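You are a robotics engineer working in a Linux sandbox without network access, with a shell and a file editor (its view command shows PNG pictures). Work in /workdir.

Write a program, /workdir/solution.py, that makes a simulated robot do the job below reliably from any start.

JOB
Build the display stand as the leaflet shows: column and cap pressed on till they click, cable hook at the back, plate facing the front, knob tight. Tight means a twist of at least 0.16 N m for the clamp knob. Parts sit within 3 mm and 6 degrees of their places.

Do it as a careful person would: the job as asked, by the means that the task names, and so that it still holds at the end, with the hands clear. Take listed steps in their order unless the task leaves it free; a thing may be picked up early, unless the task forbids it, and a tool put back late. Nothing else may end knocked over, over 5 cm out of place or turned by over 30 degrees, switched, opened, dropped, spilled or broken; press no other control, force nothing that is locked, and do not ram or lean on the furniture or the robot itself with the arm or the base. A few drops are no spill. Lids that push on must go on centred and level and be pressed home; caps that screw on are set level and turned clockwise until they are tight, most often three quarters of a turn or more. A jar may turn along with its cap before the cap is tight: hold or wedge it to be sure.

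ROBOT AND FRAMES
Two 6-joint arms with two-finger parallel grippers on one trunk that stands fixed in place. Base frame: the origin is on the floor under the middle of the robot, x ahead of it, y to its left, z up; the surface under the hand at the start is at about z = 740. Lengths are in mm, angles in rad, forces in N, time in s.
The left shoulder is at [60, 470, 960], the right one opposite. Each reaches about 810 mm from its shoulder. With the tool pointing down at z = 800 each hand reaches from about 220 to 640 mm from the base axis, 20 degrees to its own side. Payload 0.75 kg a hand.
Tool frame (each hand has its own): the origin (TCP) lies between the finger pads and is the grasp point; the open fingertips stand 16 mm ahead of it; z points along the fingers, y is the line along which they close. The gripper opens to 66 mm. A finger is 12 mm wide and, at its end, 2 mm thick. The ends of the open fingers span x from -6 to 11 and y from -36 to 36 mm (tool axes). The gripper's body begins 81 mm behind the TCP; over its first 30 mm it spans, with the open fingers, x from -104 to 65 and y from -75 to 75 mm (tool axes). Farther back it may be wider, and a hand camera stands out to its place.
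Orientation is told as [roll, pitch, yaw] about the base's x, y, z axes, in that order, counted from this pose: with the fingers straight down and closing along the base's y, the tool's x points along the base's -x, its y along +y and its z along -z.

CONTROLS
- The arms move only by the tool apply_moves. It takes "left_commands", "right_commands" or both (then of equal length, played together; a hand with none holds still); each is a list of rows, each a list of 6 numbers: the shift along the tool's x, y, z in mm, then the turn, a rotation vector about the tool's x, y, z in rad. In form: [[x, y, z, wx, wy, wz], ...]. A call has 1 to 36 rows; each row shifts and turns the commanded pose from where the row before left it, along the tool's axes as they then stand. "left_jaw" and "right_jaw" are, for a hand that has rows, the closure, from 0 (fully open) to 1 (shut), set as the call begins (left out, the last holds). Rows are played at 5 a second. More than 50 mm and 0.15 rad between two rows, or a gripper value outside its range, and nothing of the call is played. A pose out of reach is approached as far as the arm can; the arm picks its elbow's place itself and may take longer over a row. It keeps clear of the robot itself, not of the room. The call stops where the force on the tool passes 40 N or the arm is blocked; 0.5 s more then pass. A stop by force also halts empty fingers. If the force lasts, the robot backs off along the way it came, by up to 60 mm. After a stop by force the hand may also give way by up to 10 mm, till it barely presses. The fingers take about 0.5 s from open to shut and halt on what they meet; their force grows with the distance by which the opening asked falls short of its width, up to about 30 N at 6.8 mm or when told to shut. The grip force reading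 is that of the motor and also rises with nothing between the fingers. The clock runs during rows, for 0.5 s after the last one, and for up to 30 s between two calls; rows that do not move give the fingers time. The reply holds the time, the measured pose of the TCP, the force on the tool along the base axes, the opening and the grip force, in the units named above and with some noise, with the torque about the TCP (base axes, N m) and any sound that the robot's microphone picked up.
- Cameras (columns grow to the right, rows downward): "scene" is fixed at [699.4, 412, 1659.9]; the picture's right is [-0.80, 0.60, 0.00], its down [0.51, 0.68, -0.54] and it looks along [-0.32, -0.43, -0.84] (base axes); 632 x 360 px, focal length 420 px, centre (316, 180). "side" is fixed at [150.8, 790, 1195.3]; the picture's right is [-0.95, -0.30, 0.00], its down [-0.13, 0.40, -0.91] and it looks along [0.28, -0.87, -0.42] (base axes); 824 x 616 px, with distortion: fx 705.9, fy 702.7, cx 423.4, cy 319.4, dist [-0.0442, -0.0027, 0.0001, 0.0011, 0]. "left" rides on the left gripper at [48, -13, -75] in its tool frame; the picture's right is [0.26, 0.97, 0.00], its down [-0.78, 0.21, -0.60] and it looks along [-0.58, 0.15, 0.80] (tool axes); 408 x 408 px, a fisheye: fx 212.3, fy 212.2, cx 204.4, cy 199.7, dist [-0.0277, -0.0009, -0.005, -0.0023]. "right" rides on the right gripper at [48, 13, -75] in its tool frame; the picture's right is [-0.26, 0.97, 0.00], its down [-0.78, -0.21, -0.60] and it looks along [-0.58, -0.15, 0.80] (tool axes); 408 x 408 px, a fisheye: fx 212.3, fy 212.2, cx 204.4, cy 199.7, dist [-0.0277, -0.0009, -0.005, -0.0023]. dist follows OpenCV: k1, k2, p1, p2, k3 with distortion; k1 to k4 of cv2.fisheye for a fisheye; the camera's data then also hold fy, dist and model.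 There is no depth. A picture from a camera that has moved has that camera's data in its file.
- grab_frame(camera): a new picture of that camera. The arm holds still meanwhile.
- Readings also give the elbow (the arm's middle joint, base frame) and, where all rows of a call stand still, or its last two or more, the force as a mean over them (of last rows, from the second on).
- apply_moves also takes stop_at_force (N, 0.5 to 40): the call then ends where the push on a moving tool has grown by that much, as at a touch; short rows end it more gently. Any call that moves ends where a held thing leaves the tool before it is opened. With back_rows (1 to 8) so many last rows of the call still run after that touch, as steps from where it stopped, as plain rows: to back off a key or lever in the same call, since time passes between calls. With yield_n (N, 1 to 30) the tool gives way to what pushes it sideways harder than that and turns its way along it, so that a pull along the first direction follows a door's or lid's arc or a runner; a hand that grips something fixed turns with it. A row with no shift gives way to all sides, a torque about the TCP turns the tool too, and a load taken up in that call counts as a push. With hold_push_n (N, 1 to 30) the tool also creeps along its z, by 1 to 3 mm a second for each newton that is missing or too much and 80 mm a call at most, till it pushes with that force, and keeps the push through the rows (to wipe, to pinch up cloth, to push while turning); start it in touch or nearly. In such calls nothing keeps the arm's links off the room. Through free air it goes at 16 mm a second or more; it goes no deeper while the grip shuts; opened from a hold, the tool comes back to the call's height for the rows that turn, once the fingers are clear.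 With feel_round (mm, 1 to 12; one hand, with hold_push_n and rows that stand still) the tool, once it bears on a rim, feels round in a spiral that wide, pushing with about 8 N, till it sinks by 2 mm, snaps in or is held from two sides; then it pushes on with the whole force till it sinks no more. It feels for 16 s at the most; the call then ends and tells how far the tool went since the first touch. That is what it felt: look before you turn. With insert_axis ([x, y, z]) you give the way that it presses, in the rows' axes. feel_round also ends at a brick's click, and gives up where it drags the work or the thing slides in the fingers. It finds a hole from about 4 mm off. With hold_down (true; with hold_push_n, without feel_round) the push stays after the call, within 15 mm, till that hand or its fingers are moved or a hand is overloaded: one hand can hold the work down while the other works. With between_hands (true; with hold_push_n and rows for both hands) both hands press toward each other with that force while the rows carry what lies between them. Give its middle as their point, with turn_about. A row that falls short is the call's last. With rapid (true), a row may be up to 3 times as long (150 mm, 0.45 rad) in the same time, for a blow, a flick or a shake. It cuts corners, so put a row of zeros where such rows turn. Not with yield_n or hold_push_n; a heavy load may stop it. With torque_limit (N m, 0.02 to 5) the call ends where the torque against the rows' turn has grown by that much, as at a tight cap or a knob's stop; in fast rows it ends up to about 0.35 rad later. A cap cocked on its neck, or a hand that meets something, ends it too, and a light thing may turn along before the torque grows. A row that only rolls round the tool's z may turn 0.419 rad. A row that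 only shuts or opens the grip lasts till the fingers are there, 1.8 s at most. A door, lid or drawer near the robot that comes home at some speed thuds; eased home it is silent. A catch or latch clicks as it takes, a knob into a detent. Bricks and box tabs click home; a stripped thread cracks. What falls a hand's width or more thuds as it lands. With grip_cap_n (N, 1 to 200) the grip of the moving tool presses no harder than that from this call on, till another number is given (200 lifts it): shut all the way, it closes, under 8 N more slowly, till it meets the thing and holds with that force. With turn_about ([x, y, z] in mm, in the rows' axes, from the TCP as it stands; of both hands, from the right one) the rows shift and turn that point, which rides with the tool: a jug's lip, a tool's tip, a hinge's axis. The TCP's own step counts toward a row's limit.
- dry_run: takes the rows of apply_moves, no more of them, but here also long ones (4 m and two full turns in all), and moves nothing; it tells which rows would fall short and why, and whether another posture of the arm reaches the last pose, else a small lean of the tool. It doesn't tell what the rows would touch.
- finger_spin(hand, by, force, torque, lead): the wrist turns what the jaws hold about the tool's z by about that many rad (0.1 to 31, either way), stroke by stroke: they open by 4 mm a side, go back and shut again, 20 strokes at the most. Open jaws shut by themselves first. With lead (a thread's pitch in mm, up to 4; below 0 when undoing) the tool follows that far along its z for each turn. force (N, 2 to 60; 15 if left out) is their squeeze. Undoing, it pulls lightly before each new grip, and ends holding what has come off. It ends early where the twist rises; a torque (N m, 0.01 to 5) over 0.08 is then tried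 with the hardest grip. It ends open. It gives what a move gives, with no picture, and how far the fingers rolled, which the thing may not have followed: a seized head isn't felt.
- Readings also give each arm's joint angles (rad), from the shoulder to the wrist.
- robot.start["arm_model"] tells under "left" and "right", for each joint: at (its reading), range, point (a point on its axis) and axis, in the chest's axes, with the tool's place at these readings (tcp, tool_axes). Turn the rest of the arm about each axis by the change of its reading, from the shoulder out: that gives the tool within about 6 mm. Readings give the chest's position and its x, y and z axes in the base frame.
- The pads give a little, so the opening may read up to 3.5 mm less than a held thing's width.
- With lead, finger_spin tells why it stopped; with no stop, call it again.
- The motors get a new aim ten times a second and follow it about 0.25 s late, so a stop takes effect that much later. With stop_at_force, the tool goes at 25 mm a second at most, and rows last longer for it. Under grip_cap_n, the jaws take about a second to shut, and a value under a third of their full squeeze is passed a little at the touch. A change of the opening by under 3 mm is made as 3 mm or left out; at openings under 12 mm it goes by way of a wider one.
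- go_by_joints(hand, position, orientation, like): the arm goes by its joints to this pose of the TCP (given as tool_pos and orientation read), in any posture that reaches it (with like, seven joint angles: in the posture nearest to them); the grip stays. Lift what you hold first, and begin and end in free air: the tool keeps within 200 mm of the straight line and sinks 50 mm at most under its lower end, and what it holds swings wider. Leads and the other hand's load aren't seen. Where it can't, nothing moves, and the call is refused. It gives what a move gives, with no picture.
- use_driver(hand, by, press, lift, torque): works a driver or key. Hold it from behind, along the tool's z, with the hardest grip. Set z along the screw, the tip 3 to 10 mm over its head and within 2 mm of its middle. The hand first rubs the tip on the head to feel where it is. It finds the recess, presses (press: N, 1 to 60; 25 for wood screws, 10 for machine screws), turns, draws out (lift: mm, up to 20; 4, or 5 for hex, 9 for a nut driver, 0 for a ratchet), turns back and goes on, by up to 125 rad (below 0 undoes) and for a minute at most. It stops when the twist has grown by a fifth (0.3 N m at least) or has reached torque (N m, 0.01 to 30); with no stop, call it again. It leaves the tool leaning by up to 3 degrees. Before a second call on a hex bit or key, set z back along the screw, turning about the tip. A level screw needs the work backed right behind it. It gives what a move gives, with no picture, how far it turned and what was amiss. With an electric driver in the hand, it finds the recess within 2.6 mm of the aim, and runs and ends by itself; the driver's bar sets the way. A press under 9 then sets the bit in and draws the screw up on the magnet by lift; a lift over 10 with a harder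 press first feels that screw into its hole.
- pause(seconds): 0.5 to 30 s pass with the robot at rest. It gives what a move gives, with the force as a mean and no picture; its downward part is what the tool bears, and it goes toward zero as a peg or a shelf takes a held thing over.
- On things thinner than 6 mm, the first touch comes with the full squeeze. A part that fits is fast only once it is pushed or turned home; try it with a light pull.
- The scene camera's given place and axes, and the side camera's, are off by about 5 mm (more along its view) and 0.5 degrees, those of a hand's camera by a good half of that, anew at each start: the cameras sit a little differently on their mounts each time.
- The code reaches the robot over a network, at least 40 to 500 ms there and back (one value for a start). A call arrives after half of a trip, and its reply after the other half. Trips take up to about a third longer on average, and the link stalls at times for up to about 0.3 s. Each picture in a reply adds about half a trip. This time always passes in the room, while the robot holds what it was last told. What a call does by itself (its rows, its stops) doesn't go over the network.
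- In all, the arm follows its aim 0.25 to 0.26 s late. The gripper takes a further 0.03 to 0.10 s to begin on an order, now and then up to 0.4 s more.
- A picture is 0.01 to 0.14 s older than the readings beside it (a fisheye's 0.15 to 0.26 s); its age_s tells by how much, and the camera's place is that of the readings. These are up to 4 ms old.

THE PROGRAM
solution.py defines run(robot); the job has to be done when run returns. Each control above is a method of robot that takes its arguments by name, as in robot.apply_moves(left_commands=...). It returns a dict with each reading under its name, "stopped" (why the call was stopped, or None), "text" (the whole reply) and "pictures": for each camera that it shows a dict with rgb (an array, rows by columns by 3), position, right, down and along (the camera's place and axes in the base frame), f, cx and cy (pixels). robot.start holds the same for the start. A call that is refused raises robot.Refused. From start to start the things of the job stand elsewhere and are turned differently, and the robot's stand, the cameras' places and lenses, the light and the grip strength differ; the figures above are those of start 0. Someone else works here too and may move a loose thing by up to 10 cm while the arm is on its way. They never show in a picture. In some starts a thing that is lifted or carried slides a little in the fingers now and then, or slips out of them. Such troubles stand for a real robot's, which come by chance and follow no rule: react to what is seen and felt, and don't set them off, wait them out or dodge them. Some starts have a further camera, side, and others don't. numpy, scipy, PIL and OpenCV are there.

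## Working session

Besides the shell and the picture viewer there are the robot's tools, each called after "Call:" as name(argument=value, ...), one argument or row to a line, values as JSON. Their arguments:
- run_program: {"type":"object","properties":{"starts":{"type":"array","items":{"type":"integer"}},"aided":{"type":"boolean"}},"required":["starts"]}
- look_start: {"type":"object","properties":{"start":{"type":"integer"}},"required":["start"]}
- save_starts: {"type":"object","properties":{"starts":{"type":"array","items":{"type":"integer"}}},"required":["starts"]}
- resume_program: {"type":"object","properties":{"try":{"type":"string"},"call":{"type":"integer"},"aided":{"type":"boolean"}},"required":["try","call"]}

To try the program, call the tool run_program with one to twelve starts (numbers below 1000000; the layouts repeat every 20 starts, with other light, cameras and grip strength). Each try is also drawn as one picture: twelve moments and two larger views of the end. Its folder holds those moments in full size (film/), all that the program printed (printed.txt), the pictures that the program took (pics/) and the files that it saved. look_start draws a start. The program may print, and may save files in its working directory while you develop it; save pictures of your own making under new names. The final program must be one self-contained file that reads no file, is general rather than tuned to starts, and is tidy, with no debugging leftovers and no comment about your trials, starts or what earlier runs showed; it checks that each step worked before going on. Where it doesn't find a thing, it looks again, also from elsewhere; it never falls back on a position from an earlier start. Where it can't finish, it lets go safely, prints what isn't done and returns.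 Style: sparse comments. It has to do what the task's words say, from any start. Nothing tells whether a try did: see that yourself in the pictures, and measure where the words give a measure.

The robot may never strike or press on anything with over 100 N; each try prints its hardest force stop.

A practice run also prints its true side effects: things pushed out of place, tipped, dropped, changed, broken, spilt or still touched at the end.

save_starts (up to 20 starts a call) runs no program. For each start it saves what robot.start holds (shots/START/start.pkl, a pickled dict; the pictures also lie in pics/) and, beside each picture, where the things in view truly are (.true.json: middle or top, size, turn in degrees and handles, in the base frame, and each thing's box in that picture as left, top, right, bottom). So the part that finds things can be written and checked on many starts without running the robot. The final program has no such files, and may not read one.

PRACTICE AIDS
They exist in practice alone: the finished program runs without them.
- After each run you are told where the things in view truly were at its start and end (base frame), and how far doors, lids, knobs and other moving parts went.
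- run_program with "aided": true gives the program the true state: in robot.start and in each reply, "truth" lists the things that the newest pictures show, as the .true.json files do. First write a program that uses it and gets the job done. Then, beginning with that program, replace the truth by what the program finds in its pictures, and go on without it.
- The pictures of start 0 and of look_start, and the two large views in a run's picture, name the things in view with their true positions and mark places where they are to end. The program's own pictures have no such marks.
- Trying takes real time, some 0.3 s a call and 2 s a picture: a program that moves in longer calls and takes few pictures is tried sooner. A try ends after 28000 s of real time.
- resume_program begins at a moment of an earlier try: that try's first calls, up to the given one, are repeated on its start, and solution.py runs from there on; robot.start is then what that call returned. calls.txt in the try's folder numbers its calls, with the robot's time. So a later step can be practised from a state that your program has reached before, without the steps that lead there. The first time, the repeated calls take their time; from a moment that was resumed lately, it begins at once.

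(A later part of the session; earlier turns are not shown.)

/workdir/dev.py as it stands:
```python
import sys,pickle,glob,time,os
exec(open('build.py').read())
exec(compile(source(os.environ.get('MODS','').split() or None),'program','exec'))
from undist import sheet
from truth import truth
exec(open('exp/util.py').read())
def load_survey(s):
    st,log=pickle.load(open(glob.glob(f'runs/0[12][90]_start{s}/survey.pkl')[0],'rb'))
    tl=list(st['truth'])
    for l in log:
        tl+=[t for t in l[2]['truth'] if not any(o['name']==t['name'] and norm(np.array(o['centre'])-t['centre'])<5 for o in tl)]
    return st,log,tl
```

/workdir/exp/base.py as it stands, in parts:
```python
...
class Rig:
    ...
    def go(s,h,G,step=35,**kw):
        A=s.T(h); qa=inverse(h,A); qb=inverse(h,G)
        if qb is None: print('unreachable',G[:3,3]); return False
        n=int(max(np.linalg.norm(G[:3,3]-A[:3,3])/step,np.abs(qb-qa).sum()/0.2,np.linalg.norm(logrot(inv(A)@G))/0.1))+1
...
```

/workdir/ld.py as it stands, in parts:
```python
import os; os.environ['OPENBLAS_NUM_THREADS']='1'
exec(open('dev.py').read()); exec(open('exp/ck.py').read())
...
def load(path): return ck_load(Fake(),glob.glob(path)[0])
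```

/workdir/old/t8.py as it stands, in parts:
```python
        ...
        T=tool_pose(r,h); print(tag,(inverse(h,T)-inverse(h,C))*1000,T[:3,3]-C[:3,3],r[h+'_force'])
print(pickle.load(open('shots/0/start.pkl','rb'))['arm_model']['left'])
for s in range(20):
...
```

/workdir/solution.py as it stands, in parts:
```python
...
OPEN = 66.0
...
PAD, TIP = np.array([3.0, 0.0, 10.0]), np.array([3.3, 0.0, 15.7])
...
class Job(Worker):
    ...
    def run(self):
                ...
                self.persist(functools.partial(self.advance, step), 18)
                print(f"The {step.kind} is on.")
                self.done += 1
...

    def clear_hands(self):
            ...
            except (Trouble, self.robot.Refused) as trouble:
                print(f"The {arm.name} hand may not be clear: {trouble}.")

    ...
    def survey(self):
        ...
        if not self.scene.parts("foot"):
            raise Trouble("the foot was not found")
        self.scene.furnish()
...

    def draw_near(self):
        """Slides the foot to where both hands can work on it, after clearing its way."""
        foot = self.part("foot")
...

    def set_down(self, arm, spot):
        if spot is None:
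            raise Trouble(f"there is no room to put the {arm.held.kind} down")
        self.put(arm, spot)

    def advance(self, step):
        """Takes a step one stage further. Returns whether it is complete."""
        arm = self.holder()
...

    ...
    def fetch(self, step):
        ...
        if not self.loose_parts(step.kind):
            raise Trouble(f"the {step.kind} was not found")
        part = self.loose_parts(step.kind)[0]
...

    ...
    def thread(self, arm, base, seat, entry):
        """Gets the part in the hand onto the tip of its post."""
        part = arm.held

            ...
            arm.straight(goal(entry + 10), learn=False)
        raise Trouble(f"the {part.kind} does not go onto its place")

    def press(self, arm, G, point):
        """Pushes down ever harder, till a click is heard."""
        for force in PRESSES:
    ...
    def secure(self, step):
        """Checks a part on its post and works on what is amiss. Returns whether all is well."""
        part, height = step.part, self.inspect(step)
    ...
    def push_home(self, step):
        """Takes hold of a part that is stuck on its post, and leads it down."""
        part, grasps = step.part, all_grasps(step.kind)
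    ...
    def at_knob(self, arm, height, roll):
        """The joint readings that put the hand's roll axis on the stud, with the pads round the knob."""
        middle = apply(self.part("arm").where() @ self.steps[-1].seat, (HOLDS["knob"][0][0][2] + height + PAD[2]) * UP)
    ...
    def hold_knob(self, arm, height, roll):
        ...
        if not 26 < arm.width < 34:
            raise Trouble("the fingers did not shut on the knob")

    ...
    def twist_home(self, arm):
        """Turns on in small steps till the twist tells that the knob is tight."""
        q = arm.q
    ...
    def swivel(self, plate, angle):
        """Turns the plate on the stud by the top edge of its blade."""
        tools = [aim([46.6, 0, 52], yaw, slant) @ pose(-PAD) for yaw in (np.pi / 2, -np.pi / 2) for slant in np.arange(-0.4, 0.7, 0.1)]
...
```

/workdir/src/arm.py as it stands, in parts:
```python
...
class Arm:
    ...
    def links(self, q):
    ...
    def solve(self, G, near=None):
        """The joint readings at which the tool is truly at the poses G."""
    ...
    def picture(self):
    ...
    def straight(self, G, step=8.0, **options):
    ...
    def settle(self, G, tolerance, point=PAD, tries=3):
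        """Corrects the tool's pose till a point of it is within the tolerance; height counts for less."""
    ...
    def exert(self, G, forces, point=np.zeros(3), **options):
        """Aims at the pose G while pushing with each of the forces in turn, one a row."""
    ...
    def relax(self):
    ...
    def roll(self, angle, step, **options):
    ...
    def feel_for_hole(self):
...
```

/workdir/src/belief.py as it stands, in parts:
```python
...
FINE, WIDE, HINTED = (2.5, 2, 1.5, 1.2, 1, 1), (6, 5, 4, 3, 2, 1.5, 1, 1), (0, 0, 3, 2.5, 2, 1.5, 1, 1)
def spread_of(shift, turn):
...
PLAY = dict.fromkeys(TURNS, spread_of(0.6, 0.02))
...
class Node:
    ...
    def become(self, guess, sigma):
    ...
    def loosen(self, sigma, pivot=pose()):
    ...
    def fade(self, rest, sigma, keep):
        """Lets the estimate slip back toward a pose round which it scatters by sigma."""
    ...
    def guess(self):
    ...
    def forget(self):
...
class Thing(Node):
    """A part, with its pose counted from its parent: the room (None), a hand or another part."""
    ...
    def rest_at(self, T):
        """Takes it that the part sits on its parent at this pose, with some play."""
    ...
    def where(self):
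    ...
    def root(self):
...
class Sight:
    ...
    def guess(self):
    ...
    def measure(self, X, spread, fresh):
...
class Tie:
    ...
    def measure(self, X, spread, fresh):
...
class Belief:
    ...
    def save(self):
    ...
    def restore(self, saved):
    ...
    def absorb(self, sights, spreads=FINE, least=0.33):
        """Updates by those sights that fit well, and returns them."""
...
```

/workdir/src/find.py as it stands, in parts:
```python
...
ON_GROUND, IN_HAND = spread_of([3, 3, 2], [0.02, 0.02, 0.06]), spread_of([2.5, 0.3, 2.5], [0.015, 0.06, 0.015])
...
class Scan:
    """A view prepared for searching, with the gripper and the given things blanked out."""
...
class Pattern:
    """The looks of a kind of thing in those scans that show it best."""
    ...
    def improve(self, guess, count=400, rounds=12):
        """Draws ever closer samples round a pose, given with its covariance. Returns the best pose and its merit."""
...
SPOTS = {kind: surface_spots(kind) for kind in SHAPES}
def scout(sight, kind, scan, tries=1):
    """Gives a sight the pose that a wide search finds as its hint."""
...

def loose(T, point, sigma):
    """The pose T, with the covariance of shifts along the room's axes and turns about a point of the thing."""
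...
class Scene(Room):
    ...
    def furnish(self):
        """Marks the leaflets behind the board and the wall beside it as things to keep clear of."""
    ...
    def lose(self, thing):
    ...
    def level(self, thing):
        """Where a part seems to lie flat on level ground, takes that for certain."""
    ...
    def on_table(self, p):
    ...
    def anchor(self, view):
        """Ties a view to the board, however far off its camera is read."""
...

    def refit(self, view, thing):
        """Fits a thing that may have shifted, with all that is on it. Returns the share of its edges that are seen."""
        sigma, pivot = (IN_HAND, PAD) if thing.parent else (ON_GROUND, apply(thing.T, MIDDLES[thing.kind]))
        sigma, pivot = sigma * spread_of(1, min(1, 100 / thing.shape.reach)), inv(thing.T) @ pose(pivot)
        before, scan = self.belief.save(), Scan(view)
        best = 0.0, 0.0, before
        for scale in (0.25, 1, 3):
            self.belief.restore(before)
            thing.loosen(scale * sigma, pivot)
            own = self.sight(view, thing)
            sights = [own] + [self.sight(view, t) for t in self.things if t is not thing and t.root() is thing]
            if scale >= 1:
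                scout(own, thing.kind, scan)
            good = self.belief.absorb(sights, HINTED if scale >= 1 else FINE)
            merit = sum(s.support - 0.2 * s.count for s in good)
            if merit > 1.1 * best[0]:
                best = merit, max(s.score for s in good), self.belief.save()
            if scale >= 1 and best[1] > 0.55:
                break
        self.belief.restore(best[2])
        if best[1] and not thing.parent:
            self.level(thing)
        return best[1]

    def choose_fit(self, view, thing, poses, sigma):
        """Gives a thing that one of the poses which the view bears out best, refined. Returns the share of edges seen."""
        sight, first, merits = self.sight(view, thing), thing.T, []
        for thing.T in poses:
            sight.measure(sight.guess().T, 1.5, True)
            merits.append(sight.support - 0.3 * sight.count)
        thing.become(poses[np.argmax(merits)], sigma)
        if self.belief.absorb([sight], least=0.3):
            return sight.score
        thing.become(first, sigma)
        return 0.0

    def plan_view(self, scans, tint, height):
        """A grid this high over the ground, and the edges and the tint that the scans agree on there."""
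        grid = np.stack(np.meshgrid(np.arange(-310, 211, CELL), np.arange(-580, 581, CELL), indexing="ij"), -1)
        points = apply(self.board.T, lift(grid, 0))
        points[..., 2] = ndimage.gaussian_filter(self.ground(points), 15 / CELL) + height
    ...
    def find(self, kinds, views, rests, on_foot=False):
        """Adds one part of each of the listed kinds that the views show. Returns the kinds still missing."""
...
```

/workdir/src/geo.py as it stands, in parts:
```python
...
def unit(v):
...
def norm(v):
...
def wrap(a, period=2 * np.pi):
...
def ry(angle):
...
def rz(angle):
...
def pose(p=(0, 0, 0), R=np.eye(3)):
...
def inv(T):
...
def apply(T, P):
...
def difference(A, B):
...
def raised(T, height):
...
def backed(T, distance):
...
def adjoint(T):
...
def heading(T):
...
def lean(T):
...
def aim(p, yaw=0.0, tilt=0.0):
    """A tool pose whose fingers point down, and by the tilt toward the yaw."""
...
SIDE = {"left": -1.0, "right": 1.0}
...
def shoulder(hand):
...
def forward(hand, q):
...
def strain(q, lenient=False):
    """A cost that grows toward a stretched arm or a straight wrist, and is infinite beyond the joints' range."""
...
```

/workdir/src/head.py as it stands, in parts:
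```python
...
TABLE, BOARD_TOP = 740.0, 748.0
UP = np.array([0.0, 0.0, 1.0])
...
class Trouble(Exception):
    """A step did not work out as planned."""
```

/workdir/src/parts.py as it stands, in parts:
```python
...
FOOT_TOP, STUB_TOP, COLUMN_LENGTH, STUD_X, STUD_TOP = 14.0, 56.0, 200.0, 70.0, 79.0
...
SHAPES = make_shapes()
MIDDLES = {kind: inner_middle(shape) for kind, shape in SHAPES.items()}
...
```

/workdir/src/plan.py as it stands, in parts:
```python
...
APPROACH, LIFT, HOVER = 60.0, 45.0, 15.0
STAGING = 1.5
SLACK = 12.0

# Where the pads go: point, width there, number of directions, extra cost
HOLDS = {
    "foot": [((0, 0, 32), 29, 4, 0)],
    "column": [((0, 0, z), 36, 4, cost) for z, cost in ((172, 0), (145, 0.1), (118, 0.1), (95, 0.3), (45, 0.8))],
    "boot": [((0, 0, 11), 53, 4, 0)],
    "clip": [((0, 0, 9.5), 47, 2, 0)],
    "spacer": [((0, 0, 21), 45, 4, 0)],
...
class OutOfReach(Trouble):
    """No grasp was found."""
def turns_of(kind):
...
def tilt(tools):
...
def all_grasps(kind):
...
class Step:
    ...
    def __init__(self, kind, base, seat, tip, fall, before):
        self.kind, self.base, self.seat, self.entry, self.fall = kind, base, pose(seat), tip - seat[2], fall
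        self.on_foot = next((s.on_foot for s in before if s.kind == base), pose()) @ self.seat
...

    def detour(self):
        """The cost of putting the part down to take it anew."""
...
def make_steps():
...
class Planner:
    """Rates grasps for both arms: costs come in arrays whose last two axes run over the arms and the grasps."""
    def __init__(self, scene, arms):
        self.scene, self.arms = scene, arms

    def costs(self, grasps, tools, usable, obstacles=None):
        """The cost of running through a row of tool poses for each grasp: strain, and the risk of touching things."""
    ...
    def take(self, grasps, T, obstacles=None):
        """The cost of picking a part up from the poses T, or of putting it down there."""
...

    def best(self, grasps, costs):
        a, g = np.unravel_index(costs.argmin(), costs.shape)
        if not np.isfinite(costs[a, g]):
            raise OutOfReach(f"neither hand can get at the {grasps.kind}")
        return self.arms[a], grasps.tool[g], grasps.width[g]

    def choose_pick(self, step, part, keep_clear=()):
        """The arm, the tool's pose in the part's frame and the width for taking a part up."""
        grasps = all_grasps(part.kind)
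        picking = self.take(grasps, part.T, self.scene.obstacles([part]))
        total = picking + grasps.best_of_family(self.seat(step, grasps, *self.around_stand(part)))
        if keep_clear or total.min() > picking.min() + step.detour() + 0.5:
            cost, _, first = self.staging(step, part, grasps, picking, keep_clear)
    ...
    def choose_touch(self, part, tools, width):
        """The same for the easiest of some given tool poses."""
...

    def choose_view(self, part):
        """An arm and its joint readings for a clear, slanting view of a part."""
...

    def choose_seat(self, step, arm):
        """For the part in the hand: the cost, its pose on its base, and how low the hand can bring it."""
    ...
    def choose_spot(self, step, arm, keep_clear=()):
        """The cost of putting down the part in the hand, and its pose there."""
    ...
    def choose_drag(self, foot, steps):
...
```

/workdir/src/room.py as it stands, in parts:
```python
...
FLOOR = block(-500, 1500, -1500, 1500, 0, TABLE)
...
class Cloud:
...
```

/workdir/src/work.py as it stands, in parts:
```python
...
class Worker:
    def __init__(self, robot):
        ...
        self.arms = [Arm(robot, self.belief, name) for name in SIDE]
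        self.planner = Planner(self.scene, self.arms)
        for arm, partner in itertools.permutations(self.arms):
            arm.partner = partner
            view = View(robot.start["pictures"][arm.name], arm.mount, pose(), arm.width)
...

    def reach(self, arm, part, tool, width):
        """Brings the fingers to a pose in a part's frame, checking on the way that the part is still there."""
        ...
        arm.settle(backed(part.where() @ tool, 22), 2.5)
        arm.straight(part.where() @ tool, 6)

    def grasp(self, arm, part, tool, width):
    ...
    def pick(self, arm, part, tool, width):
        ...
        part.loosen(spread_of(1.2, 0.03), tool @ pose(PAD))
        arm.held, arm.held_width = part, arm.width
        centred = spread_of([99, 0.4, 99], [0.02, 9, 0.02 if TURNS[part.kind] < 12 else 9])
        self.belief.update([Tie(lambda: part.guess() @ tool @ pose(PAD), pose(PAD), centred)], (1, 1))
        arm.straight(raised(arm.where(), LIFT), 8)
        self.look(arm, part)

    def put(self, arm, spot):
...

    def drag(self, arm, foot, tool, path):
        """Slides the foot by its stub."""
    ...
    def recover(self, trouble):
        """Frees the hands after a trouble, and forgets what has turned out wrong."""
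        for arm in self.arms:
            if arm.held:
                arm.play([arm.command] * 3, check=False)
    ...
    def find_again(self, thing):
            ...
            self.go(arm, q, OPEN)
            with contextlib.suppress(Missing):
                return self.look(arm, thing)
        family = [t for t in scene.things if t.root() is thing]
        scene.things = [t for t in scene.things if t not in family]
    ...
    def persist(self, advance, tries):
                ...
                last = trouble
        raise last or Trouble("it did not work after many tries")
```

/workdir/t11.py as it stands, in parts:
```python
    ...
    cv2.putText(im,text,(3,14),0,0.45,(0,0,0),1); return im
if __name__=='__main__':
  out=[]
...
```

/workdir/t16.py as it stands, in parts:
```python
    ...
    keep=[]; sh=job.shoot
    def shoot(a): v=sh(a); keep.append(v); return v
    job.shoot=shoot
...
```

```bash
cd /workdir && cat > ed.py <<'EOF'
def sub(f,a,b,n=1):
    f=f if '/' in f else f'src/{f}.py'
    s=open(f).read(); assert s.count(a)>=1,(f,a); open(f,'w').write(s.replace(a,b) if n==0 else s.replace(a,b,n))
def cut(f,a,b,new):
    f=f if '/' in f else f'src/{f}.py'
    s=open(f).read(); i=s.index(a); j=s.index(b,i+1) if b else len(s); open(f,'w').write(s[:i]+new+s[j:])
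EOF
python3 - <<'EOF'
from ed import *
sub('head','''    """A step did not work out as planned."""
''','''    """A step did not work out as planned."""


class Defeat(Exception):
    """The job cannot be finished."""
''')
# find
sub('find','''def loose(T, point, sigma):''','''def swung(scan, part):
    """The likeliest pose in the hand of a part that may have swung round between the pads."""
    hand, found = part.parent.where(), []
    A = adjoint(inv(part.T) @ pose(PAD))
    covariance = A @ np.diag(spread_of([4, 0.3, 4], [0.02, 0.08, 0.02]) ** 2) @ A.T
    for T in hand @ pose(PAD, ry(np.arange(-1.2, 1.21, 0.2))) @ pose(-PAD) @ part.T:
        found.append(Pattern([scan], part.kind, T).improve((T, covariance), 100, 4))
    return inv(hand) @ max(found, key=lambda f: f[1])[0]


def loose(T, point, sigma):''')
cut('find','    def refit(','    def plan_view(','''    def refit(self, view, thing):
        """Fits a thing that may have shifted, with all that is on it. Returns the share of its edges that are seen."""
        before, scan, own = self.belief.save(), Scan(view), self.sight(view, thing)
        own.measure(own.guess().T, 1, True)
        best, expected = (0.0, 0.0, before), own.count
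        for scale in (0.25, 1, 3):
            self.belief.restore(before)
            if thing.parent and scale > 1:
                thing.T, scale = swung(scan, thing), 1
            sigma, pivot = (IN_HAND, PAD) if thing.parent else (ON_GROUND, apply(thing.T, MIDDLES[thing.kind]))
            thing.loosen(scale * sigma * spread_of(1, min(1, 100 / thing.shape.reach)), inv(thing.T) @ pose(pivot))
            own = self.sight(view, thing)
            sights = [own] + [self.sight(view, t) for t in self.things if t is not thing and t.root() is thing]
            if scale >= 1:
                scout(own, thing.kind, scan)
            good = self.belief.absorb(sights, HINTED if scale >= 1 else FINE)
            own.score *= min(1, own.count / (0.6 * expected + 1))
            merit = sum(s.support - 0.2 * s.count for s in good)
            if merit > 1.1 * best[0]:
                best = merit, max(s.score for s in good), self.belief.save()
            if scale >= 1 and best[1] > 0.55:
                break
        self.belief.restore(best[2])
        if best[1] and not thing.parent:
            self.level(thing)
        return best[1]

    def choose_fit(self, view, thing, poses):
        """Rests a thing at that one of the poses which the view bears out best. Returns the share of edges seen."""
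        sight, first, merits = self.sight(view, thing), thing.rest, []
        for thing.T in poses:
            sight.measure(sight.guess().T, 1.5, True)
            merits.append(sight.support - 0.3 * sight.count)
        thing.rest_at(poses[np.argmax(merits)])
        if self.belief.absorb([sight], least=0.36):
            thing.rest = thing.T
            return sight.score
        thing.rest_at(first)
        return 0.0

''')
# plan
sub('plan','''SLACK = 12.0
''','''SLACK = 12.0
# The plate creeps along as the knob is turned, so it starts this far the other way
PLATE_LEAD = 0.17
# How far a part tips forward on its post
SAG = {"arm": 0.025, "plate": 0.04}
RINGS = {"boot": 19.8, "clip": 14.0, "spacer": 35.0, "arm": 34.2}
''')
cut('plan','        self.kind, self.base, self.seat, self.entry','    def detour','''        self.kind, self.base, self.entry, self.fall = kind, base, tip - seat[2], fall
        self.seat = pose(seat, rz(PLATE_LEAD * (kind == "plate")))
        self.rest = self.seat @ pose(R=ry(SAG.get(kind, 0.0)))
        self.on_foot = next((s.on_foot for s in before if s.kind == base), pose()) @ self.seat
        self.stand = [(SHAPES["foot"], pose()), (FLOOR, pose(-BOARD_TOP * UP))]
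        self.stand += [(SHAPES[s.kind], s.on_foot) for s in before]
        self.part, self.fast = None, False
        self.regrasps = self.searches = self.pushes = 0

''')
sub('plan','''        self.scene, self.arms = scene, arms
''','''        self.scene, self.arms = scene, arms
        self.tried = []
''')
cut('plan','    def best(','    def choose_pick','''    def best(self, grasps, costs):
        """The cheapest grasp; those like one that has just been tried cost more."""
        repeats = np.zeros(costs.shape)
        for a, tool in self.tried:
            repeats[a] += norm(difference(tool, grasps.tool)[:, 3:]) < 0.3
        a, g = np.unravel_index((costs + 0.4 * repeats ** 2).argmin(), costs.shape)
        if not np.isfinite(costs[a, g]):
            raise OutOfReach(f"neither hand can get at the {grasps.kind}")
        self.tried.append((a, grasps.tool[g]))
        return self.arms[a], grasps.tool[g], grasps.width[g]

''')
cut('plan','    def choose_view(','    def choose_seat','''    def choose_rake(self, part):
        """For a ring that cannot be grasped where it lies: a pose for the fingertips in its bore, and a pull."""
        scene, grasps, cloud = self.scene, all_grasps(part.kind), Cloud(SKINS[part.kind], 0.0)
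        obstacles, best = scene.obstacles([part]), (np.inf, None)
        for way, length in itertools.product(rz(np.arange(16) * np.pi / 8)[..., 0], (35, 60, 90)):
            path = pose(np.outer(np.linspace(0, length, 10), way)) @ part.T
            gap, ground = cloud.gap(raised(path, 10), obstacles, 6), scene.ground(apply(path, SKINS[part.kind]))
            downhill = (np.diff(ground.max(1)) <= 0).all() and np.ptp(ground[-1]) == 0
            if downhill and gap.min() >= gap[0] - 1 and scene.on_table(path[-1, :3, 3]):
                end = raised(path[-1], ground[-1, 0] - part.T[2, 3])
                cost = self.take(grasps, end, obstacles).min() + length / 60
                best = min(best, (cost, length * way), key=lambda b: b[0])
        if best[1] is None:
            raise OutOfReach(f"the {part.kind} cannot be drawn to a better place")
        tools = [aim((RINGS[part.kind] - 8) * UP, yaw, slant) @ pose(-TIP)
                 for yaw in np.arange(16) * np.pi / 8 for slant in np.arange(0, 0.8, 0.1)]
        return *self.choose_touch(part, tools, 0)[:2], best[1]

    def choose_view(self, part, anew=False):
        """An arm and its joint readings for a clear, slanting view of a part; anew, from elsewhere than now."""
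        scene, random, best = self.scene, self.scene.random, (np.inf, None, None)
        spots, obstacles = apply(part.where(), SPOTS[part.kind]), scene.obstacles()
        middle = spots.mean(0)
        for arm in self.arms:
            x, y, _ = middle - shoulder(arm.name)
            G = aim(np.zeros(3), np.arctan2(y, x) + random.uniform(-1.4, 1.4, 150), random.uniform(-0.2, 0.6, 150))
            ray = G[:, :3, :3] @ arm.mount.T[:3, :3] @ unit([0, -0.3, 1])
            eyes = middle - random.uniform(150, 260, (150, 1)) * ray
            G[:, :3, 3] = eyes - G[:, :3, :3] @ arm.mount.T[:3, 3]
            q = arm.solve(G)
            costs = strain(q) + 0.2 * norm((q - arm.q) * [2, 2, 1, 1, 1, 0.5]) + norm(eyes - middle) / 200
            costs += 4 * np.clip(0.6 - norm(ray[:, :2]), 0, None)
            costs += 3 * anew * (norm(eyes - apply(arm.where(), arm.mount.T[:3, 3])) < 110)
            costs[scene.gap(arm, q, empty_hand(OPEN), obstacles) < 25] = np.inf
            for k in np.argsort(costs)[:20]:
                hidden = np.any([t.shape.blocked(apply(inv(t.where()), spots), apply(inv(t.where()), eyes[k]), -1)
                                 for t in scene.things[1:] if t is not part], 0)
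                best = min(best, (costs[k] + 3 * hidden.mean(), arm, q[k]), key=lambda b: b[0])
        if not np.isfinite(best[0]):
            raise Trouble(f"the {part.kind} cannot be looked at")
        return best[1:]

''')
# work
sub('work','''        self.planner = Planner(self.scene, self.arms)
''','''        self.planner = Planner(self.scene, self.arms)
        self.views, self.mishaps = [], 0
''')
cut('work','    def shoot(','    def reach(','''    def shoot(self, arm, keep=False):
        while self.views and not keep:
            self.views.pop().node.forget()
        for thing in self.scene.things:
            if thing.rest is not None:
                thing.fade(thing.rest, PLAY[thing.kind], 0.85)
        self.views.append(arm.picture())
        self.views[-1].screens = bodies(arm.partner)
        return self.views[-1]

    def look(self, arm, *doubtful):
        """Fits the estimates to a new picture. The doubtful things may have shifted, and have to be seen."""
        scene, view = self.scene, self.shoot(arm)
        self.belief.absorb([scene.sight(view, t) for t in scene.things if t.root() not in doubtful])
        for thing in [thing for thing in doubtful if scene.refit(view, thing) < 0.36]:
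            raise Missing(thing)
        return view

    def search(self, groups, rests):
        """Looks over the table, and then again from elsewhere, till a part of each listed kind is found."""
        scene, views = self.scene, []
        for lap in range(2):
            for arm, lookout in itertools.product(self.arms, LOOKOUTS):
                q = posture(arm, *lookout + lap * scene.random.uniform(-1, 1, 5) * [50, 50, 30, 0.5, 0.15])
                if np.isfinite(strain(q)) and scene.gap(arm, q[None], hand_cloud(OPEN, arm.held), scene.obstacles()) > 20:
                    self.go(arm, q, None if arm.held else OPEN)
                    if scene.anchor(self.shoot(arm, bool(views))):
                        views.append(self.views[-1])
            for on_foot in (False, True) if views else ():
                groups = [scene.find(kinds, views, rests, on_foot) for kinds in groups if kinds]
                if not any(groups):
                    return
                rests = all_rests

''')
sub('work','''        arm.straight(part.where() @ tool, 6)
''','''        arm.straight(part.where() @ tool, 6, learn=False)
''')
sub('work','''        arm.held, arm.held_width = part, arm.width
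''','''        arm.held, arm.held_width = part, arm.width
        self.mishaps, self.planner.tried = 0, []
''')
sub('work','''        self.look(arm, part)
        arm.straight(raised(spot, 6) @ inv(part.T))''','''        with contextlib.suppress(Missing):
            self.look(arm, part)
        arm.straight(raised(spot, 6) @ inv(part.T))''')
sub('work','''    def drag(self''','''    def rake(self, arm, part, tool, pull):
        """Draws a ring along by the shut fingertips in its bore."""
        self.reach(arm, part, tool, 0)
        G = part.where() @ tool
        arm.settle(G, 2, TIP)
        for beyond in (14, 0):
            arm.straight(pose(pull + beyond * unit(pull)) @ G, 5, learn=False)
        part.become(pose(pull) @ part.T, spread_of([4, 4, 3], [0.05, 0.05, 0.15]))
        self.scene.withdraw(arm)
        self.look(arm, part)

    def drag(self''')
sub('work','''        """Frees the hands after a trouble, and forgets what has turned out wrong."""
''','''        """Frees the hands after a trouble, and forgets what has turned out wrong."""
        self.mishaps += 1
''')
sub('work','''        raise last or Trouble("it did not work after many tries")''','''        raise Defeat(last or "it did not work after many tries")''')
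EOF
cat > src/job.py <<'EOF'
# The job

CLICKING = ("column", "cap")
PRESSES = (10, 15, 19, 22, 25, 28, 31, 34)
# Feeling for the post would swing these thin rings round in the fingers, so they are first set down anew this often
PECKS = {"boot": 4, "clip": 2}
PITCH, STROKE, KNOB_OPENING = 1.25, 2.4, 40.0
TIGHT = 0.34


class Job(Worker):
    def __init__(self, robot):
        super().__init__(robot)
        self.steps, self.done, self.site = make_steps(), 0, pose()

    def run(self):
        try:
            self.persist(self.survey, 2)
            self.build()
        except (Defeat, self.robot.Refused) as reason:
            print(f"Giving up: {reason}. Not done: {', '.join(step.kind for step in self.steps[self.done:])}.")
        self.clear_hands()

    def build(self):
        for step in self.steps[self.done:]:
            self.persist(functools.partial(self.advance, step), 30)
            print(f"The {step.kind} is on.")
            self.done += 1

    def clear_hands(self):
        for arm in self.arms:
            try:
                self.recover(None)
                if arm.held:
                    spot = self.planner.choose_spot(self.step_of(arm.held), arm)[1]
                    self.let_go(arm) if spot is None else self.put(arm, spot)
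                self.park(arm)
            except (Trouble, self.robot.Refused) as trouble:
                print(f"The {arm.name} hand may not be clear: {trouble}.")

    def part(self, kind):
        return self.scene.parts(kind)[0]

    def step_of(self, part):
        return next(step for step in self.steps if step.kind == part.kind and step.part in (None, part))

    def holder(self):
        return next((arm for arm in self.arms if arm.held), None)

    def survey(self):
        self.park(self.arms[0])
        self.search(SEARCH_ORDER, usual_rests)
        if not self.scene.parts("foot"):
            raise Trouble("the foot was not found")
        self.scene.furnish()
        return True

    def advance(self, step):
        """Takes a step one stage further. Returns whether it is complete."""
        arm = self.holder()
        if step.part:
            return self.secure(step)
        if step.kind == "column" and norm((self.part("foot").T - self.site)[:3, 3]) > 20:
            self.draw_near()
        elif not arm:
            self.fetch(step)
        elif arm.held.kind != step.kind:
            self.set_down(arm)
        else:
            self.deliver(step, arm)
        return False

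    def draw_near(self):
        """Slides the foot to where both hands can work on it, after clearing its way."""
        foot = self.part("foot")
        plan = self.planner.choose_drag(foot, self.steps)
        if not plan:
            self.site = foot.T
            return
        arm, tool, path, blockers, whole_way = plan
        keep_clear = [(foot.shape, T) for T in whole_way[::-3]]
        for part in [holder.held for holder in self.arms if holder.held] + blockers:
            if not part.parent:
                hand, grip, width = self.planner.choose_pick(self.step_of(part), part, keep_clear)
                self.pick(hand, part, grip, width)
            self.set_down(part.parent, keep_clear)
        self.drag(arm, foot, tool, path)

    def set_down(self, arm, keep_clear=()):
        spot = self.planner.choose_spot(self.step_of(arm.held), arm, keep_clear)[1]
        if spot is None:
            raise Trouble(f"there is no room to put the {arm.held.kind} down")
        self.put(arm, spot)

    def fetch(self, step):
        parts = [part for part in self.scene.parts(step.kind) if not part.parent]
        if len(parts) < sum(later.kind == step.kind for later in self.steps[self.done:]):
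            return self.seek(step)
        for part in parts:
            with contextlib.suppress(OutOfReach):
                arm, tool, width = self.planner.choose_pick(step, part)
                return self.pick(arm, part, tool, width)
        if step.kind not in RINGS or lean(part.T) > 0.3:
            self.find_again(part)
            raise OutOfReach(f"neither hand can get at the {step.kind}")
        arm, tool, pull = self.planner.choose_rake(part)
        self.rake(arm, part, tool, pull)

    def seek(self, step):
        """Looks for a missing part by turns on its post, onto which it may have dropped, and on the table."""
        step.searches += 1
        if step.searches > 8:
            raise Defeat(f"the {step.kind} was not found")
        if step.searches % 2:
            step.part = Thing(self.belief, step.kind, step.rest, np.zeros(6), self.part(step.base))
            step.part.rest_at(step.rest)
            self.scene.things.append(step.part)
        else:
            self.search([[step.kind]], all_rests)

    def deliver(self, step, arm):
        """Installs the part in the hand, or puts it down where it can be taken in a better way."""
        cost, seat, low = self.planner.choose_seat(step, arm)
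        cost += 3 * max(self.mishaps - 1, 0)
        if cost > step.detour() + 0.5:
            other, spot = self.planner.choose_spot(step, arm)
            if spot is not None and other + step.detour() <= cost:
                step.regrasps += 1
                return self.put(arm, spot)
        if not np.isfinite(cost):
            raise Trouble(f"the {step.kind} can neither be installed nor put down")
        self.install(step, arm, seat, low)

    def install(self, step, arm, seat, low):
        part, base = arm.held, self.part(step.base)
        arm.heard = ""
        self.thread(arm, base, seat, step.entry)
        G, origin = raised(base.where() @ seat, low) @ inv(part.T), part.T[:3, 3]
        step.part, part.parent, arm.held = part, base, None
        part.rest_at(step.rest)
        if step.kind != "knob":
            self.lead_down(arm, G, origin)
        if step.kind in CLICKING:
            step.fast = self.press(arm, G, origin)
        self.let_go(arm)

    def thread(self, arm, base, seat, entry):
        """Gets the part in the hand onto the tip of its post."""
        part, planned, misses = arm.held, arm.held.T, 0

        def goal(height):
            return raised(base.where() @ seat, height) @ inv(part.T)

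        def offset():
            return difference(base.where() @ seat, part.where())

        def entered():
            if offset()[2] < entry - 3.5:
                self.look(arm, part)
            return offset()[2] < entry - 3.5 and norm(offset()[:2]) < 4 and norm(offset()[3:5]) < 0.1

        self.go(arm, arm.solve(goal(entry + HOVER)))
        for _ in range(9):
            self.look(arm, part, base.root())
            if norm(difference(planned, part.T)[3:]) > 0.15:
                raise Trouble(f"the {part.kind} has swung round in the fingers")
            near = norm(offset()[:2]) < 5
            arm.settle(goal(entry + 8), 1.2, part.T[:3, 3])
            if near and norm(offset()[:2]) < 2.5:
                arm.straight(goal(max(entry - 11, 0)), 4, learn=False)
                if entered():
                    return
                misses += 1
                if misses > PECKS.get(part.kind, 0) and norm(offset()[3:5]) < 0.1:
                    arm.feel_for_hole()
                    if entered():
                        return
            if offset()[2] < entry + 4:
                arm.straight(raised(arm.where(), entry + HOVER - offset()[2]))
        raise Trouble(f"the {part.kind} does not go onto its place")

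    def lead_down(self, arm, G, point):
        arm.straight(G, learn=False)
        for force in (6, 12):
            if (arm.where() - G)[2, 3] > 6:
                arm.exert(G, [-force * UP] * 2, point)

    def press(self, arm, G, point):
        """Pushes down ever harder, till a click is heard."""
        for force in PRESSES:
            if "snap" in arm.heard or arm.exert(G, [-force * UP] * 2, point):
                break
        arm.relax()
        return "snap" in arm.heard

    def inspect(self, step):
        """Looks at a part on its post. Returns how high it is over its seat, or None if it is not there."""
        part = step.part
        turns = np.arange(-0.7, 0.51, 0.05) if step.kind == "plate" else [0.0]
        poses = [raised(step.rest, height) @ pose(R=rz(turn)) for height in np.arange(0, step.entry, 1.5) for turn in turns]
        for attempt in range(3):
            arm, q = self.planner.choose_view(part, attempt > 0)
            self.go(arm, q, OPEN)
            if self.scene.choose_fit(self.look(arm, part.root()), part, poses):
                return part.T[2, 3] - step.seat[2, 3]
        return None

    def secure(self, step):
        """Checks a part on its post and works on what is amiss. Returns whether all is well."""
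        part, height = step.part, self.inspect(step)
        if height is None:
            self.scene.lose(part)
            step.part, step.fast = None, False
            raise Trouble(f"the {step.kind} is not on its post")
        if step.kind == "knob":
            return self.clamp(step, height)
        if step.kind in CLICKING and not step.fast:
            self.press_with_tips(step)
        elif not step.fast and height > (6 if step.base == "arm" else 3) + step.pushes:
            self.push_home(step)
        else:
            part.rest_at(step.rest @ pose(R=rz(heading(inv(step.rest) @ part.T) * (step.kind == "plate"))))
            return True
        return False

    def press_with_tips(self, step):
        point = [14.6, 0, COLUMN_LENGTH] if step.kind == "column" else [0, 0, 18]
        tools = [turn @ aim(point, 0, slant) @ pose(-TIP) for turn in turns_of(step.kind) for slant in np.arange(0, 0.9, 0.1)]
        arm, tool, _ = self.planner.choose_touch(step.part, tools, 0)
        arm.heard = ""
        self.reach(arm, step.part, tool, 0)
        step.fast = self.press(arm, step.part.where() @ tool, TIP)
        self.scene.withdraw(arm)

    def push_home(self, step):
        """Takes hold of a part that is stuck on its post, and leads it down."""
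        part, grasps = step.part, all_grasps(step.kind)
        fit, low = step.fit(grasps)
        usable = np.isfinite(fit) & (grasps.width == grasps.width[0])
        step.pushes += 1
        arm, tool, width = self.planner.choose_touch(part, grasps.tool[usable], grasps.width[0])
        self.grasp(arm, part, tool, width)
        lowest = low[norm(difference(tool, grasps.tool)).argmin()]
        height = min(lowest, part.T[2, 3] - step.seat[2, 3])
        self.lead_down(arm, raised(part.parent.where() @ step.seat, height - 3) @ tool, PAD)
        part.rest_at(step.rest)
        self.let_go(arm)

    # The knob

    def clamp(self, step, height):
        plate = self.part("plate")
        if not step.fast:
            self.tighten(step, height)
            return False
        if self.inspect(self.step_of(plate)) is None:
            raise Trouble("the plate cannot be seen")
        askew = wrap(heading(plate.where()) - heading(self.part("foot").T))
        if abs(askew) < 0.055:
            return True
        self.slacken(step)
        self.swivel(plate, 0.03 - askew)
        return False

    def at_knob(self, arm, height, roll):
        """The joint readings that put the hand's roll axis on the stud, with the pads round the knob."""
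        middle = apply(self.part("arm").where() @ self.steps[-1].seat, (HOLDS["knob"][0][0][2] + height + PAD[2]) * UP)
        return np.r_[arm.solve(aim(middle) @ arm.flange.T @ arm.drift.T)[:5], SIDE[arm.name] * roll]

    def come_to_knob(self, height, roll):
        arm = min(self.arms, key=lambda a: strain(self.at_knob(a, 0, 0), True) + strain(self.at_knob(a, 50, 0), True))
        self.go(arm, self.at_knob(arm, height + 50, roll), KNOB_OPENING + 4)
        for above in (20, 0):
            self.look(arm, self.part("foot"))
            arm.straight(arm.links(self.at_knob(arm, height + above, roll))[1], 5)
        return arm

    def hold_knob(self, arm, height, roll):
        arm.settle(arm.links(self.at_knob(arm, height, roll))[1], 1.5, PAD * UP)
        arm.grip(0)
        if not 26 < arm.width < 34:
            raise Trouble("the fingers did not shut on the knob")

    def tighten(self, step, height):
        arm = self.come_to_knob(height, -STROKE)
        for _ in range(13):
            self.hold_knob(arm, height, -STROKE)
            if arm.roll(2 * STROKE - 0.3, 0.3 if height > 3.5 else 0.13, torque_limit=0.25) and self.twist_home(arm):
                step.fast, height = True, 0
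                break
            turned = SIDE[arm.name] * arm.q[5] + STROKE
            height = max(height - PITCH * turned / (2 * np.pi), 0)
            arm.grip(KNOB_OPENING)
            arm.roll(-turned, 0.4)
        step.part.rest_at(raised(step.rest, height))
        self.let_go(arm)

    def twist_home(self, arm):
        """Turns on in small steps till the twist tells that the knob is tight."""
        arm.relax()
        for turn in [0.05] + [0.03] * 12:
            arm.roll(turn, 0.1)
            if arm.twist > TIGHT:
                return True
        return False

    def slacken(self, step):
        arm = self.come_to_knob(0, 1.0)
        self.hold_knob(arm, 0, 1.0)
        step.fast = False
        arm.roll(-2.0, 0.13)
        self.let_go(arm)

    def swivel(self, plate, angle):
        """Turns the plate on the stud by the top edge of its blade."""
        tools = [aim([46.6, 0, 52], yaw, slant) @ pose(-PAD) for yaw in (np.pi / 2, -np.pi / 2) for slant in np.arange(-0.4, 0.7, 0.1)]
        goal = plate.T @ pose(R=rz(angle))
        arm, tool, width = self.planner.choose_touch(plate, tools, 3.2)
        self.grasp(arm, plate, tool, width)
        plate.rest_at(goal)
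        arm.straight(plate.where() @ tool, 2, learn=False)
        arm.settle(plate.where() @ tool, 1.0)
        self.let_go(arm)


def run(robot):
    Job(robot).run()
EOF
cat > t13.py <<'EOF'
import os; os.environ['OPENBLAS_NUM_THREADS']='1'
exec(open('t11.py').read().replace("if __name__=='__main__'","if 0"))
st=pickle.load(open('shots/0/start.pkl','rb'))
class Sim(Job):
    def __init__(s,n,shift=None):
        class Rb: start=st; Refused=KeyError
        super().__init__(Rb); sc=s.scene; s.out=[]; s.extra=[]
        L=pickle.load(open(f'lay/{n}.pkl','rb')); sc.board.T=L[0][1]
        for k,T in L[1:]: sc.things.append(Thing(s.belief,k,T,np.zeros(6)))
        sc.furnish(); s.check=os.environ.get('ROUTE')
        for a in s.arms: s.jump(a,posture(a,*PARK))
    def jump(s,arm,q): arm.angles=q; arm.reading=forward(arm.name,q)
    def go(s,arm,q,opening=None):
        s.jump(arm.partner,posture(arm.partner,*PARK))
        if s.check: s.scene.route(arm,q,hand_cloud(max(opening or 0,arm.width),arm.held))
        s.jump(arm,q)
    def pick(s,arm,part,tool,width):
        G=part.T@tool; s.go(arm,arm.solve(backed(G,APPROACH)),min(width+SLACK,OPEN)); s.jump(arm,arm.solve(raised(G,LIFT),arm.q))
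        s.out.append(f'{part.kind[:4]}:{arm.name[0]}t{np.degrees(tilt(G)):.0f}e{arm.solve(G)[2]:.1f}')
        part.parent=arm; part.T=inv(tool); arm.held=part; arm.width=arm.held_width=width-1.5; s.planner.tried=[]; s.mishaps=0
    def put(s,arm,S):
        p=arm.held; s.go(arm,arm.solve(raised(S,LIFT)@inv(p.T))); p.parent=None; p.T=S; arm.held=None; s.extra.append((p.kind,S)); s.out.append('PUT')
    def rake(s,arm,part,tool,pull):
        s.out.append(f'RAKE:{arm.name[0]}t{np.degrees(tilt(part.T@tool)):.0f}e{arm.solve(part.T@tool)[2]:.1f} {pull.round()}'); part.T=pose(pull)@part.T; s.extra.append((part.kind,part.T))
    def drag(s,arm,foot,tool,path):
        m=path[-1][:3,3]-path[0][:3,3]
        s.out.append(f'DRAG:{arm.name[0]}{norm(m):.0f}dir{np.degrees(wrap(np.arctan2(m[1],m[0])-heading(foot.T))):.0f}t{np.degrees(tilt(tool)):.0f}')
        foot.T=path[-1]; s.extra.append(('foot',foot.T))
    def install(s,step,arm,seat,low):
        p,base=arm.held,s.part(step.base); G=raised(base.where()@seat,step.entry+HOVER)@inv(p.T); s.go(arm,arm.solve(G))
        s.out[-1]+=f'>{s.planner.choose_seat(step,arm)[0]:.1f}t{np.degrees(tilt(G)):.0f}e{arm.q[2]:.1f}l{low:.0f}'
        step.part,p.parent,arm.held=p,base,None; p.rest_at(step.rest)
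    def secure(s,step):
        arm,q=s.planner.choose_view(step.part); s.go(arm,q,OPEN); return True
    def recover(s,t): s.out.append(f'[{t}]'); s.mishaps+=1
    def find_again(s,t): raise Defeat('unreachable '+t.kind)
def sim(n,job=None):
    job=job or Sim(n); t0=time.time(); import io
    with contextlib.redirect_stdout(io.StringIO()):
        try: job.build()
        except Defeat as e: job.out.append(f'DEFEAT {e}')
    print(n,' '.join(job.out),f'({time.time()-t0:.0f}s)',flush=True)
    return draw(pickle.load(open(f'lay/{n}.pkl','rb')),str(n),job.extra)
if __name__=='__main__':
    for s in map(int,sys.argv[1:]): cv2.imwrite(f'pics/plan{s:02d}.png',sim(s))
EOF
(ROUTE=1 timeout 560 python3 t13.py 13 19 14 10 7 5 > /tmp/a.txt 2>&1 &  ROUTE=1 timeout 560 python3 t13.py 18 17 8 3 1 4 6 > /tmp/b.txt 2>&1; wait; cat /tmp/a.txt /tmp/b.txt)
```

```text
13 DRAG:r80dir-124t0 colu:lt38e1.3>0.2t38e0.8l0 [no free way for the left arm] [no free way for the left arm] [no free way for the left arm] [no free way for the left arm] [no free way for the left arm] [no free way for the left arm] [no free way for the left arm] [no free way for the left arm] [no free way for the left arm] [no free way for the left arm] [no free way for the left arm] [no free way for the left arm] [no free way for the left arm] [no free way for the left arm] [no free way for the left arm] [no free way for the left arm] [no free way for the left arm] [no free way for the left arm] [no free way for the left arm] [no free way for the left arm] [no free way for the left arm] [no free way for the left arm] [no free way for the left arm] [no free way for the left arm] [no free way for the left arm] DEFEAT no free way for the left arm (53s)
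19 DRAG:r90dir-23t22 colu:lt45e1.3>0.3t45e0.8l0 [no free way for the left arm] [no free way for the left arm] [no free way for the left arm] [no free way for the left arm] [no free way for the left arm] [no free way for the left arm] [no free way for the left arm] [no free way for the left arm] [no free way for the left arm] [no free way for the left arm] [no free way for the left arm] [no free way for the left arm] [no free way for the left arm] [no free way for the left arm] [no free way for the left arm] [no free way for the left arm] [no free way for the left arm] [no free way for the left arm] [no free way for the left arm] [no free way for the left arm] [no free way for the left arm] [no free way for the left arm] [no free way for the left arm] [no free way for the left arm] [no free way for the left arm] DEFEAT no free way for the left arm (60s)
14 clip:rt14e1.0 PUT DRAG:r80dir-63t45 DRAG:l100dir23t38 colu:lt24e0.7 PUT colu:rt30e1.4>0.1t30e0.9l0 boot:lt22e0.9 PUT boot:rt38e1.6>0.5t38e1.1l78 clip:rt0e1.5 PUT clip:rt38e1.6>0.3t38e1.1l59 spac:lt52e1.4>0.5t52e0.8l18 spac:lt53e1.2>0.4t52e0.8l0 arm:rt15e1.9>0.3t15e0.7l0 [no free way for the right arm] [no free way for the right arm] [no free way for the right arm] [no free way for the right arm] [no free way for the right arm] [no free way for the right arm] [no free way for the right arm] [no free way for the right arm] wash:rt11e1.0>0.0t9e0.9l0 plat:rt18e1.0>0.0t16e1.1l0 cap:lt52e1.6>0.4t52e0.9l0 knob:rt0e1.3>1.5t1e0.6l0 (76s)
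10 DRAG:r70dir-32t15 colu:lt38e1.4>0.2t38e0.8l0 [no free way for the left arm] [no free way for the left arm] [no free way for the left arm] [no free way for the left arm] [no free way for the left arm] [no free way for the left arm] [no free way for the left arm] [no free way for the left arm] [no free way for the left arm] [no free way for the left arm] [no free way for the left arm] [no free way for the left arm] [no free way for the left arm] [no free way for the left arm] [no free way for the left arm] [no free way for the left arm] [no free way for the left arm] [no free way for the left arm] [no free way for the left arm] [no free way for the left arm] [no free way for the left arm] [no free way for the left arm] boot:lt45e1.4>0.5t45e0.9l78 clip:lt0e0.9 PUT clip:rt38e1.0>0.3t38e1.2l59 spac:lt45e1.8>0.3t45e0.9l30 spac:lt45e1.6>0.3t45e0.9l0 arm:rt15e1.7>0.3t15e0.9l0 wash:rt5e1.3>0.0t1e0.8l0 plat:rt11e1.3>0.0t9e1.0l0 cap:rt30e0.8>0.1t30e1.1l0 knob:rt5e1.6>0.0t1e0.8l0 (61s)
7 DRAG:r70dir-56t8 colu:lt45e1.3>0.2t45e0.8l0 [no free way for the left arm] [no free way for the left arm] [no free way for the left arm] [no free way for the left arm] [no free way for the left arm] [no free way for the left arm] [no free way for the left arm] boot:lt45e0.8>0.9t45e0.6l78 clip:lt0e0.8 PUT clip:rt38e1.0>0.3t38e1.3l59 spac:lt30e1.0>0.9t45e0.6l30 spac:lt39e1.8>0.9t45e0.6l0 arm:rt15e1.9>0.4t15e1.0l0 wash:rt15e1.4>0.0t9e1.1l0 plat:rt3e1.1>0.0t1e0.9l0 cap:rt22e1.2>0.1t22e0.9l0 knob:rt0e1.6>0.0t1e0.9l0 (42s)
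5 boot:lt8e1.0 PUT DRAG:r100dir-164t0 colu:lt2e0.8 PUT colu:rt8e1.1>0.0t8e1.3l0 boot:lt38e1.1>0.4t38e1.1l78 clip:rt10e1.3>0.7t0e1.2l89 spac:lt30e1.8>0.1t30e0.8l36 spac:lt30e2.1>0.1t30e0.8l0 arm:rt7e2.3>0.0t0e0.9l6 wash:rt4e1.5>0.0t1e0.7l0 plat:rt4e1.1>0.0t6e0.9l0 cap:lt30e1.8>0.1t30e0.8l0 knob:rt0e1.8>0.1t1e0.7l0 (55s)
18 DRAG:r60dir-14t15 colu:lt7e0.9 PUT colu:rt22e1.3>0.1t22e0.8l0 boot:lt38e1.7>0.4t38e1.0l78 clip:lt0e1.5 PUT clip:rt30e1.4>0.2t30e1.0l59 spac:lt30e2.2>0.1t30e0.8l36 spac:lt25e2.2>0.1t30e0.8l0 arm:rt15e2.3>0.1t15e0.8l0 wash:rt1e1.4>0.0t1e0.8l6 plat:rt10e1.4>0.0t9e1.0l0 cap:lt30e2.0>0.1t30e0.8l0 knob:rt6e1.7>0.0t1e0.8l0 (59s)
17 DRAG:r50dir-76t8 colu:lt37e0.8>0.6t52e1.3l0 [no free way for the left arm] [no free way for the left arm] boot:lt37e1.0>0.4t38e0.8l78 clip:rt28e1.0>0.3t30e1.0l59 spac:lt38e1.9>0.2t38e0.8l36 spac:lt37e2.1>0.2t38e0.8l0 arm:rt7e2.4>0.1t8e0.7l0 wash:rt2e1.5>0.0t1e0.9l6 plat:rt3e1.4>0.1t1e0.9l0 cap:rt22e0.9>0.1t22e1.1l0 knob:rt5e1.8>0.0t1e0.9l0 (33s)
8 DRAG:r60dir-2t15 colu:lt45e1.8>0.3t45e1.1l0 [no free way for the left arm] [no free way for the left arm] [no free way for the left arm] [no free way for the left arm] [no free way for the left arm] [no free way for the left arm] [no free way for the left arm] [no free way for the left arm] [no free way for the left arm] [no free way for the left arm] [no free way for the left arm] [no free way for the left arm] [no free way for the left arm] [no free way for the left arm] [no free way for the left arm] [no free way for the left arm] [no free way for the left arm] [no free way for the left arm] [no free way for the left arm] [no free way for the left arm] [no free way for the left arm] [no free way for the left arm] [no free way for the left arm] [no free way for the left arm] [no free way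 for the left arm] DEFEAT no free way for the left arm (50s)
3 colu:lt38e1.5>0.4t52e1.1l0 [no free way for the left arm] [no free way for the left arm] [no free way for the left arm] [no free way for the left arm] [no free way for the left arm] [no free way for the left arm] [no free way for the left arm] [no free way for the left arm] [no free way for the left arm] [no free way for the left arm] [no free way for the left arm] [no free way for the left arm] [no free way for the left arm] [no free way for the left arm] [no free way for the left arm] [no free way for the left arm] [no free way for the left arm] [no free way for the left arm] [no free way for the left arm] [no free way for the left arm] [no free way for the left arm] [no free way for the left arm] [no free way for the left arm] [no free way for the left arm] [no free way for the left arm] [no free way for the left arm] DEFEAT no free way for the left arm (54s)
1 DRAG:r40dir112t0 colu:lt30e1.6>0.1t30e0.8l0 boot:lt38e1.4>0.4t38e1.0l78 clip:lt52e2.2>0.6t52e0.7l41 spac:lt30e2.3>0.1t30e0.8l36 spac:lt26e2.2>0.1t30e0.8l0 arm:rt8e2.4>0.0t0e0.9l6 wash:rt13e1.6>0.0t6e0.9l0 plat:rt4e1.2>0.0t6e0.9l0 cap:lt26e1.9>0.1t30e0.8l0 knob:rt2e1.9>0.1t1e0.7l0 (30s)
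4 DRAG:r50dir122t0 colu:lt38e1.7>0.2t38e0.8l0 boot:lt37e1.1>0.5t38e0.8l78 clip:lt37e1.8>0.3t38e0.8l59 spac:lt30e2.1>0.3t38e0.7l36 spac:lt37e1.8>0.3t38e0.7l0 arm:rt0e2.2>0.0t0e0.9l6 wash:rt3e1.5>0.0t1e0.7l0 plat:rt4e1.1>0.0t6e0.9l0 cap:lt37e2.0>0.2t38e0.8l0 knob:rt0e1.8>0.1t1e0.7l0 (29s)
6 colu:lt15e1.3>0.1t15e0.7l0 boot:lt37e1.5>0.5t37e1.3l78 clip:lt30e1.0>0.3t30e0.9l59 spac:lt14e2.2>0.2t22e0.9l66 spac:lt23e2.2>0.1t22e0.9l30 arm:rt15e2.3>0.0t15e0.9l0 [no free way for the right arm] wash:rt4e1.4>0.0t9e1.1l0 plat:rt3e1.2>0.0t2e0.8l0 cap:lt17e1.9>0.1t22e1.0l0 knob:rt0e1.7>0.0t2e0.9l0 (26s)
```

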